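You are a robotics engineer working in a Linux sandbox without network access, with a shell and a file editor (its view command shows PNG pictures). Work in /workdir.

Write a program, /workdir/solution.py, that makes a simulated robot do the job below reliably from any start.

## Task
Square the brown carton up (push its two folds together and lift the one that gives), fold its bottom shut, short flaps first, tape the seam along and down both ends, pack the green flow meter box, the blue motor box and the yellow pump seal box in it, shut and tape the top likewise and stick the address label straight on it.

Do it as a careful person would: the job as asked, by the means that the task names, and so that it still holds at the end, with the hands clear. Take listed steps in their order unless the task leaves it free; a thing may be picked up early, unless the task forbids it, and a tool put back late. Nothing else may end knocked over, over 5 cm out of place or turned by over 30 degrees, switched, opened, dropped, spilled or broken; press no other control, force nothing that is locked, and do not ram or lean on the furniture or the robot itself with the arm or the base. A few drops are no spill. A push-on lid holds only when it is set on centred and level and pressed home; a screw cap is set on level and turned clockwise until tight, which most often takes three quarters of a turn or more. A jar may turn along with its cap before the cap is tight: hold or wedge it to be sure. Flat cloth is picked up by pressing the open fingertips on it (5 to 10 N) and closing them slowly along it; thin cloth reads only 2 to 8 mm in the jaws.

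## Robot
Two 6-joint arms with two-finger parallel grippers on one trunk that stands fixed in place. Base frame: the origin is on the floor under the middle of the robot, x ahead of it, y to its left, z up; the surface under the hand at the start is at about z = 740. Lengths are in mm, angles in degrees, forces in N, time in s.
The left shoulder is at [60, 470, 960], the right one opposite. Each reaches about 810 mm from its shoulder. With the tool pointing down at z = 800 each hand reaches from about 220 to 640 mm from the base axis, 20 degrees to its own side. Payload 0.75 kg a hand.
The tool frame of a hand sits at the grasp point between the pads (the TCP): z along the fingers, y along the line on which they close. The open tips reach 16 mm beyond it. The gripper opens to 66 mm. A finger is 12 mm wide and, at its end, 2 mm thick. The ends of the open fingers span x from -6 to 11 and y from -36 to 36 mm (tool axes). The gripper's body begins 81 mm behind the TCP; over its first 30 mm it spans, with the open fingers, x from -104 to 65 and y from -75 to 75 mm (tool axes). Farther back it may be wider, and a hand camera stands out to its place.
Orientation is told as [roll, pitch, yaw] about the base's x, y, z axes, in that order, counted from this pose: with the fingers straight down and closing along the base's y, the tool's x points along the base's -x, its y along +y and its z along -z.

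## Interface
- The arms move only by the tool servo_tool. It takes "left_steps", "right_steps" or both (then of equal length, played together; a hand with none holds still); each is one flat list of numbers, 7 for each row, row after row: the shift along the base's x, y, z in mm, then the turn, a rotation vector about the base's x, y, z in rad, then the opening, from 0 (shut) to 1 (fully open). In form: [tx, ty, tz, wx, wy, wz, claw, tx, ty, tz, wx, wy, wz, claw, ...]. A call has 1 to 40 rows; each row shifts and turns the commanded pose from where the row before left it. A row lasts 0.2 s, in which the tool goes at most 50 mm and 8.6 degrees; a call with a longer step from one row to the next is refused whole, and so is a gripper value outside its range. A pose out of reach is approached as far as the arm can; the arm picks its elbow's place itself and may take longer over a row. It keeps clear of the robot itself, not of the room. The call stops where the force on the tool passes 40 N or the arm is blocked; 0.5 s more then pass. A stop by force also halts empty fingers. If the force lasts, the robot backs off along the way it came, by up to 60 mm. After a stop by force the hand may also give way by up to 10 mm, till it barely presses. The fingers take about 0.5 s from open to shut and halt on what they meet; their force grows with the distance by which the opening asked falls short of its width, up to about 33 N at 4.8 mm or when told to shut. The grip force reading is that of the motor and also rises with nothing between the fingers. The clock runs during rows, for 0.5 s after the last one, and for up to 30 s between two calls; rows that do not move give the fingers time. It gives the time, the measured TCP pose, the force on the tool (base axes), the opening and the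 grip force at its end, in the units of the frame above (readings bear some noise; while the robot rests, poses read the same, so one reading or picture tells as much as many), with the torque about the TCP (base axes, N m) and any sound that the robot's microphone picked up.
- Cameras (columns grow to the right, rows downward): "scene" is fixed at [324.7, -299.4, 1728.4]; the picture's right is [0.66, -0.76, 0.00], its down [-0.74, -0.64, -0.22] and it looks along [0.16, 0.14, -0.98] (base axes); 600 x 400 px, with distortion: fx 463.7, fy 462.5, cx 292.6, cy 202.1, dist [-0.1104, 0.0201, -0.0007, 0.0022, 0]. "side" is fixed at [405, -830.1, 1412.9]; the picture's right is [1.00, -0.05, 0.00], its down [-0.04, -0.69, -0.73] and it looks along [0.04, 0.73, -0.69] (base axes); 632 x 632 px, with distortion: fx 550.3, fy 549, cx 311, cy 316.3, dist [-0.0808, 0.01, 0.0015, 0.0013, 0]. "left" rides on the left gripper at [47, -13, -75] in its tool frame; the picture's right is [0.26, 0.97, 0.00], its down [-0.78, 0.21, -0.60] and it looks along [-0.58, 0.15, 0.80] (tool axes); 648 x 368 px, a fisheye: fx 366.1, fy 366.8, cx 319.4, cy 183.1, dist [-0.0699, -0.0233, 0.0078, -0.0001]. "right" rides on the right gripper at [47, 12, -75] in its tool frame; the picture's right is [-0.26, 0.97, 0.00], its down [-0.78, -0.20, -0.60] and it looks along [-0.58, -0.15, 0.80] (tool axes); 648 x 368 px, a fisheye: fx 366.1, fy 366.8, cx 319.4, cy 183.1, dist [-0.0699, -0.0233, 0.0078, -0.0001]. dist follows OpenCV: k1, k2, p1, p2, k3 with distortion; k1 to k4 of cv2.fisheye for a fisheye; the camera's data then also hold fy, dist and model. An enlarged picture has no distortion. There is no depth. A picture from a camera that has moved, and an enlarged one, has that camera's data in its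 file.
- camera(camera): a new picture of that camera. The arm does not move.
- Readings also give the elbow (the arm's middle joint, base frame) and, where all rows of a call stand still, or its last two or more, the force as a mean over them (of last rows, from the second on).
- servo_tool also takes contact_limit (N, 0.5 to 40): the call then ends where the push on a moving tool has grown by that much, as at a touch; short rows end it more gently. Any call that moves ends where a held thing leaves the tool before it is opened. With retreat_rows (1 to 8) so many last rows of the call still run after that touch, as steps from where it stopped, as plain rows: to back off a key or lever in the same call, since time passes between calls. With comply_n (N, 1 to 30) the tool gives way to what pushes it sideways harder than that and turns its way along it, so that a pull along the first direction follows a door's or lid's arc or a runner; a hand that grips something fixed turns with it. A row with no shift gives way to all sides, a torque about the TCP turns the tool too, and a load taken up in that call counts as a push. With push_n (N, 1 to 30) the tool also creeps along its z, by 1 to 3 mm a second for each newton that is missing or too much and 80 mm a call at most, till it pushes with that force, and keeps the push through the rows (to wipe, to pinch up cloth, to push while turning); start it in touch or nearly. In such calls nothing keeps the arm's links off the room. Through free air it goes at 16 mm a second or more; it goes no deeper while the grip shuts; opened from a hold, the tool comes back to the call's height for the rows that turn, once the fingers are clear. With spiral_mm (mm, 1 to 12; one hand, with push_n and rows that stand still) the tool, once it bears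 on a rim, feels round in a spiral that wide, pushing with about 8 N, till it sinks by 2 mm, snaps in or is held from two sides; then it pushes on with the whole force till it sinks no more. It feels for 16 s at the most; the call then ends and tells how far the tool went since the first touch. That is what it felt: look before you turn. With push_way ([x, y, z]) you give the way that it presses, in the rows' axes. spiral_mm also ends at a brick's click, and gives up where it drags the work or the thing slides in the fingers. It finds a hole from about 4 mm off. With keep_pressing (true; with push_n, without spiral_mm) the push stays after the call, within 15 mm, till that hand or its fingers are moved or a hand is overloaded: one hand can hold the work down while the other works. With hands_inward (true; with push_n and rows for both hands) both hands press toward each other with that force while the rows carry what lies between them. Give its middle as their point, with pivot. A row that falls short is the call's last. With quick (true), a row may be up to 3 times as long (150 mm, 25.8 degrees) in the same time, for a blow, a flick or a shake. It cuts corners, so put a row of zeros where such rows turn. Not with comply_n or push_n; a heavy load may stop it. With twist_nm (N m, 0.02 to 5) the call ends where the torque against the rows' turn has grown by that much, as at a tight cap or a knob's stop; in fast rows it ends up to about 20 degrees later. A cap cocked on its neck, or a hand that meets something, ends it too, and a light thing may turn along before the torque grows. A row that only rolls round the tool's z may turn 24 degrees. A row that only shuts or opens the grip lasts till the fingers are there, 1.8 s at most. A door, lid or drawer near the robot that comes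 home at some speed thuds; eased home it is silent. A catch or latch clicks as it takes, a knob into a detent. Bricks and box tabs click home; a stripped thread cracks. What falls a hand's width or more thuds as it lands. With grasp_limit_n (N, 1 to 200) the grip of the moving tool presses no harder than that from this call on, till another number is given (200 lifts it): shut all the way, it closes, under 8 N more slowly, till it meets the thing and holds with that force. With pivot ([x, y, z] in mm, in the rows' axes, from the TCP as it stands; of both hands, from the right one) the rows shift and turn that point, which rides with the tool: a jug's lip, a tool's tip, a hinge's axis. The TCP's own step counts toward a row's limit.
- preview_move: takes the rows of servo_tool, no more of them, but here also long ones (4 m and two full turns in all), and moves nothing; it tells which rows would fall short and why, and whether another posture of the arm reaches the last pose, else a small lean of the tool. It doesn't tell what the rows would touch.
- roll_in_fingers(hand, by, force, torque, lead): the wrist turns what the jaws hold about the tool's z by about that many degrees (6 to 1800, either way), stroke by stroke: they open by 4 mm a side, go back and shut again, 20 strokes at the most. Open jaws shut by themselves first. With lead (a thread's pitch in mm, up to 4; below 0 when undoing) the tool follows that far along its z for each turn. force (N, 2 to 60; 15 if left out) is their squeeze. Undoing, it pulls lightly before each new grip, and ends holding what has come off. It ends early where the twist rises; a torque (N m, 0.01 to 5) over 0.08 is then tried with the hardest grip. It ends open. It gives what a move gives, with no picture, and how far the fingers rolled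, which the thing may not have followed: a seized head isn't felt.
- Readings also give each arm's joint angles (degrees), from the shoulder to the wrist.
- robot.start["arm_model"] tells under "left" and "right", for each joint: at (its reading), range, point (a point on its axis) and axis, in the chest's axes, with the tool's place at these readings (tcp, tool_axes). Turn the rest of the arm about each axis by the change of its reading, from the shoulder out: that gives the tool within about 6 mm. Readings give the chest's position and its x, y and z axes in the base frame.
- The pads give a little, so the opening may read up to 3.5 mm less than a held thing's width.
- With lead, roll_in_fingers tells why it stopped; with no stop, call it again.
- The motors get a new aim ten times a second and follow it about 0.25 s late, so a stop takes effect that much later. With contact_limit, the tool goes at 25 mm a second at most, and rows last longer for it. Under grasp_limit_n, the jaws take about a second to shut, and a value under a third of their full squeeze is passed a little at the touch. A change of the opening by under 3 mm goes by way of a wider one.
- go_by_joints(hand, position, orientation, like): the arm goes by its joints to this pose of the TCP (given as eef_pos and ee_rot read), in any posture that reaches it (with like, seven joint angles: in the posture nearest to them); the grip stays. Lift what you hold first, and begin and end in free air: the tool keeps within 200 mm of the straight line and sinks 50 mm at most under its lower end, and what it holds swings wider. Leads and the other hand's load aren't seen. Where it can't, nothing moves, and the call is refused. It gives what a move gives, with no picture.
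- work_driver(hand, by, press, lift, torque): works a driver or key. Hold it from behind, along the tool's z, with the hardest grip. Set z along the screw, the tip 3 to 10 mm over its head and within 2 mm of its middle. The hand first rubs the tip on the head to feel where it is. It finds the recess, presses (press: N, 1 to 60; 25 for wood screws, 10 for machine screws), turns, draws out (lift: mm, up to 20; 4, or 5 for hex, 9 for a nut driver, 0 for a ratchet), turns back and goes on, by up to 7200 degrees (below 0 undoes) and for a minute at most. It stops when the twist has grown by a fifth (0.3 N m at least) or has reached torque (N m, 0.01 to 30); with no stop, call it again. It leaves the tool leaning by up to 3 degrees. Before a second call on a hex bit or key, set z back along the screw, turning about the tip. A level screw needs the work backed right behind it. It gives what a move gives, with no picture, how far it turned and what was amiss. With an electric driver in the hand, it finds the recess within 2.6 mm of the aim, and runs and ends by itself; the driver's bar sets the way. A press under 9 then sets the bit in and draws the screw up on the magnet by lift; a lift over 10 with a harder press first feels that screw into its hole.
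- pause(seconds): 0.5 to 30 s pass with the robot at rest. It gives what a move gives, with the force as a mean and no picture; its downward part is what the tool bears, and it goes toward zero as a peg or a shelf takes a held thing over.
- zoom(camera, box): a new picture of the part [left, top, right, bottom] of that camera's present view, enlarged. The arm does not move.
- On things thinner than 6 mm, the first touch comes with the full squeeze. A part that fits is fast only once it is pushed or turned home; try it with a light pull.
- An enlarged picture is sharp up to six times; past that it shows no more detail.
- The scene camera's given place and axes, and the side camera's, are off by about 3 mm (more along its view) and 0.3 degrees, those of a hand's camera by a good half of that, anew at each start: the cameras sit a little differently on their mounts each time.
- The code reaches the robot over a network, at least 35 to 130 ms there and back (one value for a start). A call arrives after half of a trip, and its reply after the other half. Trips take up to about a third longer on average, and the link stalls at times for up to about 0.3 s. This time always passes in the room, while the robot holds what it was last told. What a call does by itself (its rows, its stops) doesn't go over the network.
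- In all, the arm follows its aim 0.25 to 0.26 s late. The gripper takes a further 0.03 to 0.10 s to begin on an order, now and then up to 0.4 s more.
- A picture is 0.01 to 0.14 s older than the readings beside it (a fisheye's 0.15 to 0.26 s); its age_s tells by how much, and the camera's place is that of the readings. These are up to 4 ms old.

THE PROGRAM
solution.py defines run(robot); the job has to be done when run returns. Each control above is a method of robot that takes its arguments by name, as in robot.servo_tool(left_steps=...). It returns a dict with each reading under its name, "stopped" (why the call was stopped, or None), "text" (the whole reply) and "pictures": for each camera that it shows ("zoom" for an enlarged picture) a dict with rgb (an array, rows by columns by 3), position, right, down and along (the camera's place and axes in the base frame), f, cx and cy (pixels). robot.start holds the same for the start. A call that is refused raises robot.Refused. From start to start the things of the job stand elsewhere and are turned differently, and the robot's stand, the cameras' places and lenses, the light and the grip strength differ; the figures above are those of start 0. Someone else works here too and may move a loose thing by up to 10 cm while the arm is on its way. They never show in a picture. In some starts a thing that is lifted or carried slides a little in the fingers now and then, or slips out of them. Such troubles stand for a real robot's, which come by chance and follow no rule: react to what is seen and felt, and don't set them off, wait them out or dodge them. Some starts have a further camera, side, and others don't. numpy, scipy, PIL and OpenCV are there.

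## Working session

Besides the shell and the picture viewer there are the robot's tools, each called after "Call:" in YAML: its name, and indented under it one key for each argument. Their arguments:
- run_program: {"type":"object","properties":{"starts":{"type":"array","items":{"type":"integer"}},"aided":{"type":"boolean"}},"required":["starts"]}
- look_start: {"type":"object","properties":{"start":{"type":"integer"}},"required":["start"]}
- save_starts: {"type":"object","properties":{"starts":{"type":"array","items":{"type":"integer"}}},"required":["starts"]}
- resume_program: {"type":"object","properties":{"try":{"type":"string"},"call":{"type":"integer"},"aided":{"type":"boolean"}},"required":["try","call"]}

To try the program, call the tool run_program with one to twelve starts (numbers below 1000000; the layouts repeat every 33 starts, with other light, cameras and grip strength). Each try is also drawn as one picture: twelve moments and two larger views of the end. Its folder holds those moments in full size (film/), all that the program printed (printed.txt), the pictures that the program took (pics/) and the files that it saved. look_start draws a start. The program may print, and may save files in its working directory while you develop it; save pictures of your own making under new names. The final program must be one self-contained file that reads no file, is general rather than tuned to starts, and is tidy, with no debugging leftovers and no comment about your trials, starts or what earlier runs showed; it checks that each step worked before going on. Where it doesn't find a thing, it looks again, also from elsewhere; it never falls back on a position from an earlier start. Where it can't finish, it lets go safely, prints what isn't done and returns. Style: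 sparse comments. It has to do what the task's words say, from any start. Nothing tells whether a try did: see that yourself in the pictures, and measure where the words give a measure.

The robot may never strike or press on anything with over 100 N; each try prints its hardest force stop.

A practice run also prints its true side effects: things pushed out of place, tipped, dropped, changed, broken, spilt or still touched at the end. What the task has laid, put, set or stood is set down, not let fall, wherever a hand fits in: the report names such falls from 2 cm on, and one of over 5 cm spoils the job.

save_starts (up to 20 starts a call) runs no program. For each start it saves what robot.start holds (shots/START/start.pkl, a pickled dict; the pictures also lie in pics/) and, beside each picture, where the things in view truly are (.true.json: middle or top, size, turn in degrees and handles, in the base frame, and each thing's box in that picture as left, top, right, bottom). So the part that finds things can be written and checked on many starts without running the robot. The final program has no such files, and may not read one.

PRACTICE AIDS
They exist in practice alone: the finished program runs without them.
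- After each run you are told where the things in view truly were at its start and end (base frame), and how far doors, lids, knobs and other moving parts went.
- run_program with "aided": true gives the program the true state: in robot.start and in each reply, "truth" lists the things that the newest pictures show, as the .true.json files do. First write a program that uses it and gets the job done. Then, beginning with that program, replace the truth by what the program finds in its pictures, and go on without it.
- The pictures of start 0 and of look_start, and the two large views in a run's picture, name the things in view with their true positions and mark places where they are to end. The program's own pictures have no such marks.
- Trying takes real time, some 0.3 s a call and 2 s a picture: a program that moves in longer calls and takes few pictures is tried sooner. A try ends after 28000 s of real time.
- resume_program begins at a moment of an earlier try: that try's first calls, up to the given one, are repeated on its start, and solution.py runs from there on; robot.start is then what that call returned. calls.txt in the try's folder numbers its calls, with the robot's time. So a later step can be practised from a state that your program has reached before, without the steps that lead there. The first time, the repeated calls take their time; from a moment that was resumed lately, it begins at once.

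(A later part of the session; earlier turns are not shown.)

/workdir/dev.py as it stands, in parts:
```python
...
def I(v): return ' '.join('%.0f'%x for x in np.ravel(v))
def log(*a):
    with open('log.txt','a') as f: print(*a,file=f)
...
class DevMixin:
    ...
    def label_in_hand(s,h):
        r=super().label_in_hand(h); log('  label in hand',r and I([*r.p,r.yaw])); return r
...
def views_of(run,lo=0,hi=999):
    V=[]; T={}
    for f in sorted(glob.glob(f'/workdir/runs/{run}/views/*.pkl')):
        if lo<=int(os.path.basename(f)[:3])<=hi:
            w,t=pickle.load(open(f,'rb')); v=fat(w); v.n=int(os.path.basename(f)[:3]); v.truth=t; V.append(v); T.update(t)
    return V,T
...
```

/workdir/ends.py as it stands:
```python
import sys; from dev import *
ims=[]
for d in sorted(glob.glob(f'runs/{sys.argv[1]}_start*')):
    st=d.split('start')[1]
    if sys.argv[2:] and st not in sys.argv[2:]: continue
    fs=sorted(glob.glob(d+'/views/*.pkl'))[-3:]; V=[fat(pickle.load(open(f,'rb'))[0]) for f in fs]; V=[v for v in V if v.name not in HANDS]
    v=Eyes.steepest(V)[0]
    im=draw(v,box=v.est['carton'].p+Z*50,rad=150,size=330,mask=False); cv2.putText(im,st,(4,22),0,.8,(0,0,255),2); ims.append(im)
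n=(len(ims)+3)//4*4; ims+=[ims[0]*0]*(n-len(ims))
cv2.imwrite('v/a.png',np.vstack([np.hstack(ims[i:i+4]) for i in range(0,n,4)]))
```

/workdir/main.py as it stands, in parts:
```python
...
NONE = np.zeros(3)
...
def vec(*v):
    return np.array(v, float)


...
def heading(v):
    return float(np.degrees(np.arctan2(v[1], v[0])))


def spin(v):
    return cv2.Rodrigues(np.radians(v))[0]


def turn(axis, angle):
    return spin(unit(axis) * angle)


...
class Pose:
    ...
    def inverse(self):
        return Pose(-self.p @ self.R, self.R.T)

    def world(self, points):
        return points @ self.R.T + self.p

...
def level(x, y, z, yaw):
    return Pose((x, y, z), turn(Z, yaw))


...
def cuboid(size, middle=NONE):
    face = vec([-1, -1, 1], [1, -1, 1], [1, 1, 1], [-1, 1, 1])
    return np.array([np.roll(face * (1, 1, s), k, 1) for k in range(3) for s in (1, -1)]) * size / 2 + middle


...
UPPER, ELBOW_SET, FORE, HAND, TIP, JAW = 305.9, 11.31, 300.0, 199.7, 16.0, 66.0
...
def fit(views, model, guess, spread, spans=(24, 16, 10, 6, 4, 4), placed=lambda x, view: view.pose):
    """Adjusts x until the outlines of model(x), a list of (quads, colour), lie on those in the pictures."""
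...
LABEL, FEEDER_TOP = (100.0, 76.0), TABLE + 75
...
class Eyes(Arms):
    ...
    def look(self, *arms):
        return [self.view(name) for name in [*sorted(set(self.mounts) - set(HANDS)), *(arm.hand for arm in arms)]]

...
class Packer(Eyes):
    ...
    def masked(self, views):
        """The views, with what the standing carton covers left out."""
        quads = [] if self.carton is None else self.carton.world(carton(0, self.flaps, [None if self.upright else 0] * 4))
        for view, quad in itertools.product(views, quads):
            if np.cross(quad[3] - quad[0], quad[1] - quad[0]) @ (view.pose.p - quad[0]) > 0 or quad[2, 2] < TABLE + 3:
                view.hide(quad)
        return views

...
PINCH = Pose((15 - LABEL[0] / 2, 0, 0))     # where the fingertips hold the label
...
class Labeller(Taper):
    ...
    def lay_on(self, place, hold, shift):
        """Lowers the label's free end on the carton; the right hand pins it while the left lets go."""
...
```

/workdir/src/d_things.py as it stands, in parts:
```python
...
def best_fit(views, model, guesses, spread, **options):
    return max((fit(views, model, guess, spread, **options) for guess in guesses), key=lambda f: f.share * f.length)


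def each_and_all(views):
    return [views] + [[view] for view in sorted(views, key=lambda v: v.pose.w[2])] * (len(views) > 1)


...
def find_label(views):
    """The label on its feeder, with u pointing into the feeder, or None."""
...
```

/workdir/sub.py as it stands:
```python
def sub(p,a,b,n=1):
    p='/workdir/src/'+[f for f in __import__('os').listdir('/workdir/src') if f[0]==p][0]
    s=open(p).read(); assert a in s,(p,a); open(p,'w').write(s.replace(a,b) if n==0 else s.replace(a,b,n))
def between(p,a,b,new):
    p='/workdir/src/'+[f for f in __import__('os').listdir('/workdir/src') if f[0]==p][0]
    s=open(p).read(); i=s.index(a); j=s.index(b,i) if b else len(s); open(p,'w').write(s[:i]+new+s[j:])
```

View /workdir/v/a.png

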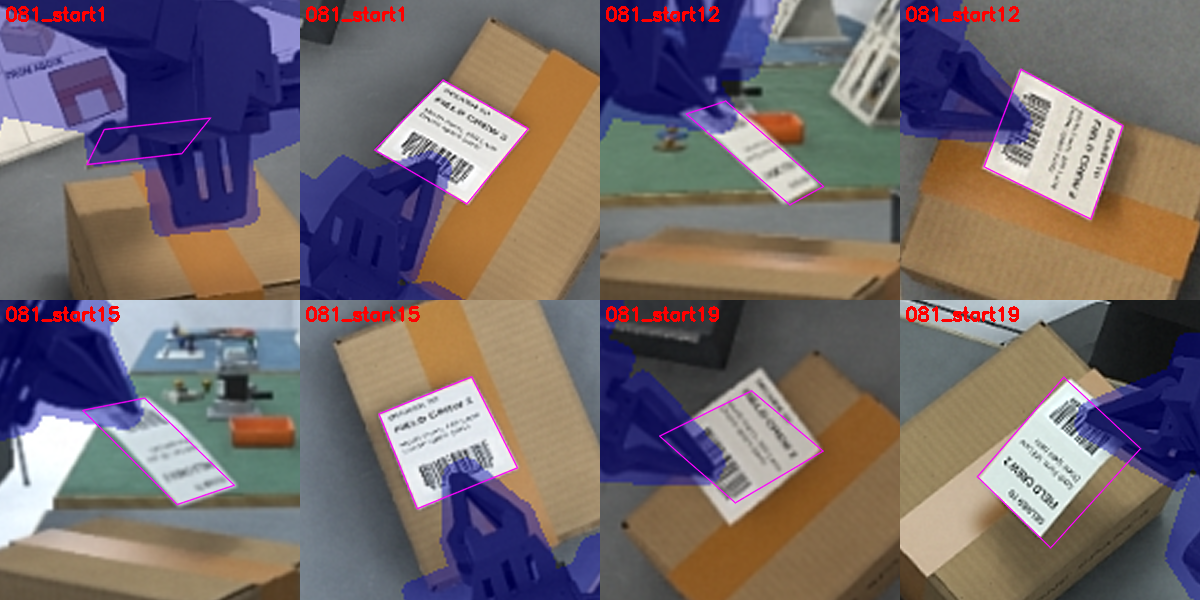

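```bash
cd /workdir; cat > ed3.py <<'E'
from sub import *
between('j','    def label_in_hand(self','    def lay_on(self','''    def label_in_hand(self, hold):
        """How the label is shifted and turned about the pinch, or None if it has stayed on the feeder."""
        pinch = level(*self.left.tip, heading(self.left.pose.w)) @ Pose(NONE, turn(Y, 30) @ turn(Z, -hold[0]))

        def model(x):
            pose = pinch @ level(x[0], x[1], 0, x[2]) @ Pose(NONE, spin(vec(x[3], x[4], 0))) @ PINCH.inverse()
            return [(pose.world(cuboid((*LABEL, 0))[:1]), "white")]

        views = self.look()
        for yaws, some in itertools.product(([0], [-30, -15, 15, 30]), each_and_all(views)):
            found = best_fit(some, model, [(0, 0, yaw, 0, 9) for yaw in yaws], (6, 8, 10, 3, 4))
            if found.share > 0.65 and found.length > 140:
                return level(*found.x[:2], 0, found.x[2] * (abs(found.x[2]) > 6))
        return None if find_label(self.masked(views)) else Pose(NONE)

''')
E
./py ed3.py && ./mk
cat > t54.py <<'E'
from dev import *
ims=[]
for f in sorted(glob.glob('runs/081_start*/log.txt')):
    run=f.split('/')[1]; n=0
    for l in open(f):
        if l.startswith('#'): n=int(l.split()[0][1:])
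        if l.startswith('  label in hand'):
            V,T=views_of(run,n+1,n+4); V=list({v.name:v for v in V}.values())
            left=V[0].est['left']; hold=V[0].est['held']['left'][1]
            pinch = level(*left(0,0,TIP), heading(left.w)) @ Pose(NONE, turn(Y, 30) @ turn(Z, -hold[0]))
            def model(x):
                pose = pinch @ level(x[0], x[1], 0, x[2]) @ Pose(NONE, spin(vec(x[3], x[4], 0))) @ PINCH.inverse()
                return [(pose.world(cuboid((*LABEL, 0))[:1]), "white")]
            F=[fit(s,model,(0,0,0,0,9),(6,8,10,3,4)) for s in each_and_all(V)]
            print(run,hold,*['%.2f/%.0f %s |'%(g.share,g.length,I(g.x)) for g in F], find_label(V))
E
./py t54.py; ./py ends.py 081 2>&1 | cut -c1-220 | head -30;  ./py ends.py 080 2>&1 | cut -c1-220 | head -30
```

```text
081_start1 (0, 1) 1.00/218 -4 4 0 0 7 | 1.00/218 -4 4 0 0 7 | 0.00/0 0 0 0 0 9 | None
081_start12 (0, 1) 0.60/246 -3 2 -0 0 8 | 1.00/246 -3 2 -0 0 8 | 0.00/0 0 0 0 0 9 | None
081_start15 (0, 1) 0.73/304 -1 0 0 1 7 | 1.00/226 -1 0 0 1 7 | 0.65/130 -0 8 -2 -0 8 | None
081_start19 (-60, -1) 1.00/475 -2 -1 -1 -0 7 | 1.00/241 -3 -0 -1 0 7 | 1.00/236 -1 -2 -1 -1 8 | None
Traceback (most recent call last):
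  File "/workdir/ends.py", line 7, in <module>
    v=Eyes.steepest(V)[0]
      ~~~~~~~~~~~~~^^^
  File "/workdir/main.py", line 783, in steepest
    return [max(views, key=lambda view: unit(view.pose.p - (430, -200, TABLE))[2])]
            ~~~^^^^^^^^^^^^^^^^^^^^^^^^^^^^^^^^^^^^^^^^^^^^^^^^^^^^^^^^^^^^^^^^^^^
ValueError: max() iterable argument is empty
```

```bash
cd /workdir; echo "3 bottom" > inject.txt; cat dry.py | head -70; S=1 N=1 timeout 500 ./py dry.py 7 16 21 2>&1 | tail -12 | cut -c1-250
```

```text
from dev import *
import dev
LAY=pickle.load(open('/workdir/lay.pkl','rb'))
def parts(a):
    n=[('rail',(-22,28,-76,76,-110,-78)),('cube',(28,62,-24,24,-96,-74)),('mount',(-114,-60,-27,27,-132,-94)),('arm',(-70,-22,-20,20,-138,-115)),('wrist',(-33,33,-33,33,-230,-110))]
    o={k:Block(a.pose@Pose(np.reshape(v,(3,2)).mean(1)),np.diff(np.reshape(v,(3,2))).ravel()) for k,v in n}; w=a.opening/2
    for z in (4,-20,-44,-66):
        t=min(1,(16-z)/72)
        for sg in(1,-1): o[f'fin{z}{sg}']=Block(a.pose@Pose((0,sg*(w+1+14*t),z)),(12+44*t,2+28*t,24))
    if len(a.carried) and a.weight:
        G=a.pose@a.gunpose; o.update({k:Block(G@p.pose,p.size*(.9,.9,1)) for k,p in GUN_PARTS.items()})
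    return o
def hands(a,b):
    A,B=parts(a),parts(b); PA={k:v.points() for k,v in A.items()}; PB={k:v.points() for k,v in B.items()}
    return min((min(A[i].gap(PB[j]),B[j].gap(PA[i])),f':{i[:5]}/{j[:5]}') for i in A for j in B if norm(A[i].pose.p-B[j].pose.p)<200) if any(norm(x.pose.p-y.pose.p)<200 for x in A.values() for y in B.values()) else (99,'')
main.find_gun=lambda views,near=None:near
SEED=int(os.environ.get('S',0))
class Fake:
    Refused=ValueError
    def __init__(s,k): s.start=pickle.load(open(f'/workdir/shots/{k}/start.pkl','rb'))
class Dry(Job):
    verbose=False
    def setup(s,k):
        s.right.gunpose=GUN_GRASP.inverse(); s.k=k; s.t=0; s.notes=[]; s.lay=LAY[k]; s.picks=''
    def caller(s):
        st=sys._getframe(2)
        while st.f_back and st.f_code.co_name in('move','go','glide','fly','sweep','travel','send','grip','rest','play','hop'): st=st.f_back
        return f'{st.f_code.co_name}:{st.f_lineno}'
    def play(s,tracks,**o):
        n=len(next(iter(tracks.values()))); s.t+=n*.2+.6; worst={}
        for i in range(n):
            for a,t in tracks.items():
                a.command(t[i][0],t[i][2]); a.q=t[i][0]; a.told=a.fk(a.q); a.width=a.opening=t[i][1]
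            if i%2 and i<n-1: continue
            for a in tracks:
                P=a.pose.world(a.cloud()); b=s.left if a is s.right else s.right
                G={k:x.gap(P) for k,x in {**s.things,'plat':PLATFORM,'back':BACK,'table':TABLE_TOP}.items() if k!='unknown'}
                
                if norm(a.pose.p-b.pose.p)<450 and os.environ.get('H'):
                    g,nm=hands(a,b); G['hand'+nm]=g-6
                for k,g in G.items(): worst[a.hand[0]+'-'+k]=min(g,worst.get(a.hand[0]+'-'+k,1e3))
        c=s.caller(); f=c.split(':')[0]
        bad={k:round(g) for k,g in worst.items() if g<2 and not('carton' in k and f not in('take_label','pick','take_gun','return_gun','bend_wrist','clear_space','carry','pack','line_up','shut')) and not('table' in k and g>-2.5)
             and not(f in('pick','put','release','slide') and k[2:] in BOXES and (g>-2 or n==2)) and not(f in('take_gun','put_gun','slide_gun') and k[2:] in('handle','table'))}
        if bad: s.notes.append(f'{c} {bad}')
        if s.verbose: print(c,n,*[f'{a.hand[0]} {I(a.pose.p)} q {I(a.q)} |' for a in tracks],bad or '')
        s.heard='snap' if f=='lay_strip' and s.carton.local(s.right.pose(*s.right.nose))[0]<-215 else 'rip'*9
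        return True
    def grip(s,a,w):
        super().grip(a,w); f=sys._getframe(1); n=f.f_code.co_name
        if n=='pick': s.picks+=f" {a.hand[0].upper()}{f.f_locals['colour'][0]}{pitch_of(f.f_locals['grasp']):.0f}"
        return {'pick':lambda:girth(f.f_locals['box'],f.f_locals['grasp'])-1.5,'take_gun':lambda:22,'lift_by_flap':lambda:3}.get(n,lambda:w)()
    def hop(s,a,q): a.q=q; a.told=a.fk(q); a.anchor()
    def wait(s,t): s.t+=t
    def look(s,*a): return []
    def search(s,finder,where,what): return {'the tape gun':getattr(s,'gun',None),'the label':getattr(s,'label',None)}[what]
    def see_box(s,c,v): return s.things[c]
    def see_gun(s,*a): return 0
    def stuck_label(s): return s.carton@LABEL_PLACE
    def label_in_hand(s,h): return Pose(NONE)
    def see_carton(s,*a,**k): pass
    def fit_carton(s,v): return main.Fit(None,1,1000),s.carton
    def approach_lying(s,**aims): s.travel(**aims)
    def taped(s,b,glare=True): return glare
    def see_lying(s,*angles,arms=()):
        s.angle=18 if angles==(FLAT,18) else s.angle if len(angles)==4 else 87 if 86 in angles else FLAT; s.things['carton']=lying_block(s.base,s.angle)
    def survey(s):
        L=s.lay; s.angle=FLAT; s.rest(); s.base=level(*L['flat'][:2],TABLE,L['flat'][2]); s.see_lying(FLAT); s.things.update(L['boxes'])
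        s.lay_gun(L['gun'] or level(470,-620,769,10)); s.lay_label(L['label'])
        s.rng=np.random.default_rng([s.k,SEED])
7 756s 436 -91 -94 46  Ly22>531,134 Lb22>441,224 Lg14>333,152 [10] Rg22>456,-110 Lb22>333,152 [6] Rb30>387,-66 Ly22>333,152 [2] Ry30>406,-170 => ok
      release:1126 {'r-table': -13}
16 803s 420 -150 -90 0  Ly46>513,80 Lb22>441,152 slidelr Lg22>333,152 [10] Rg22>459,-113 Lb22>333,152 [8] Rb30>388,-73 Ly14>333,152 [2] Ry30>418,-178 => ok
      release:1126 {'r-table': -13}
21 817s 405 -210 -80 113  Lg22>441,134 Lb38>531,206 slider slidelr Ly22>351,278 Lg22>333,152 [10] Rg22>445,-117 Lb22>333,152 [8] Rb30>375,-75 Ly22>333,152 [2] Ry30>397,-178 => ok
      pick:1103 {'l-label': 0}
```

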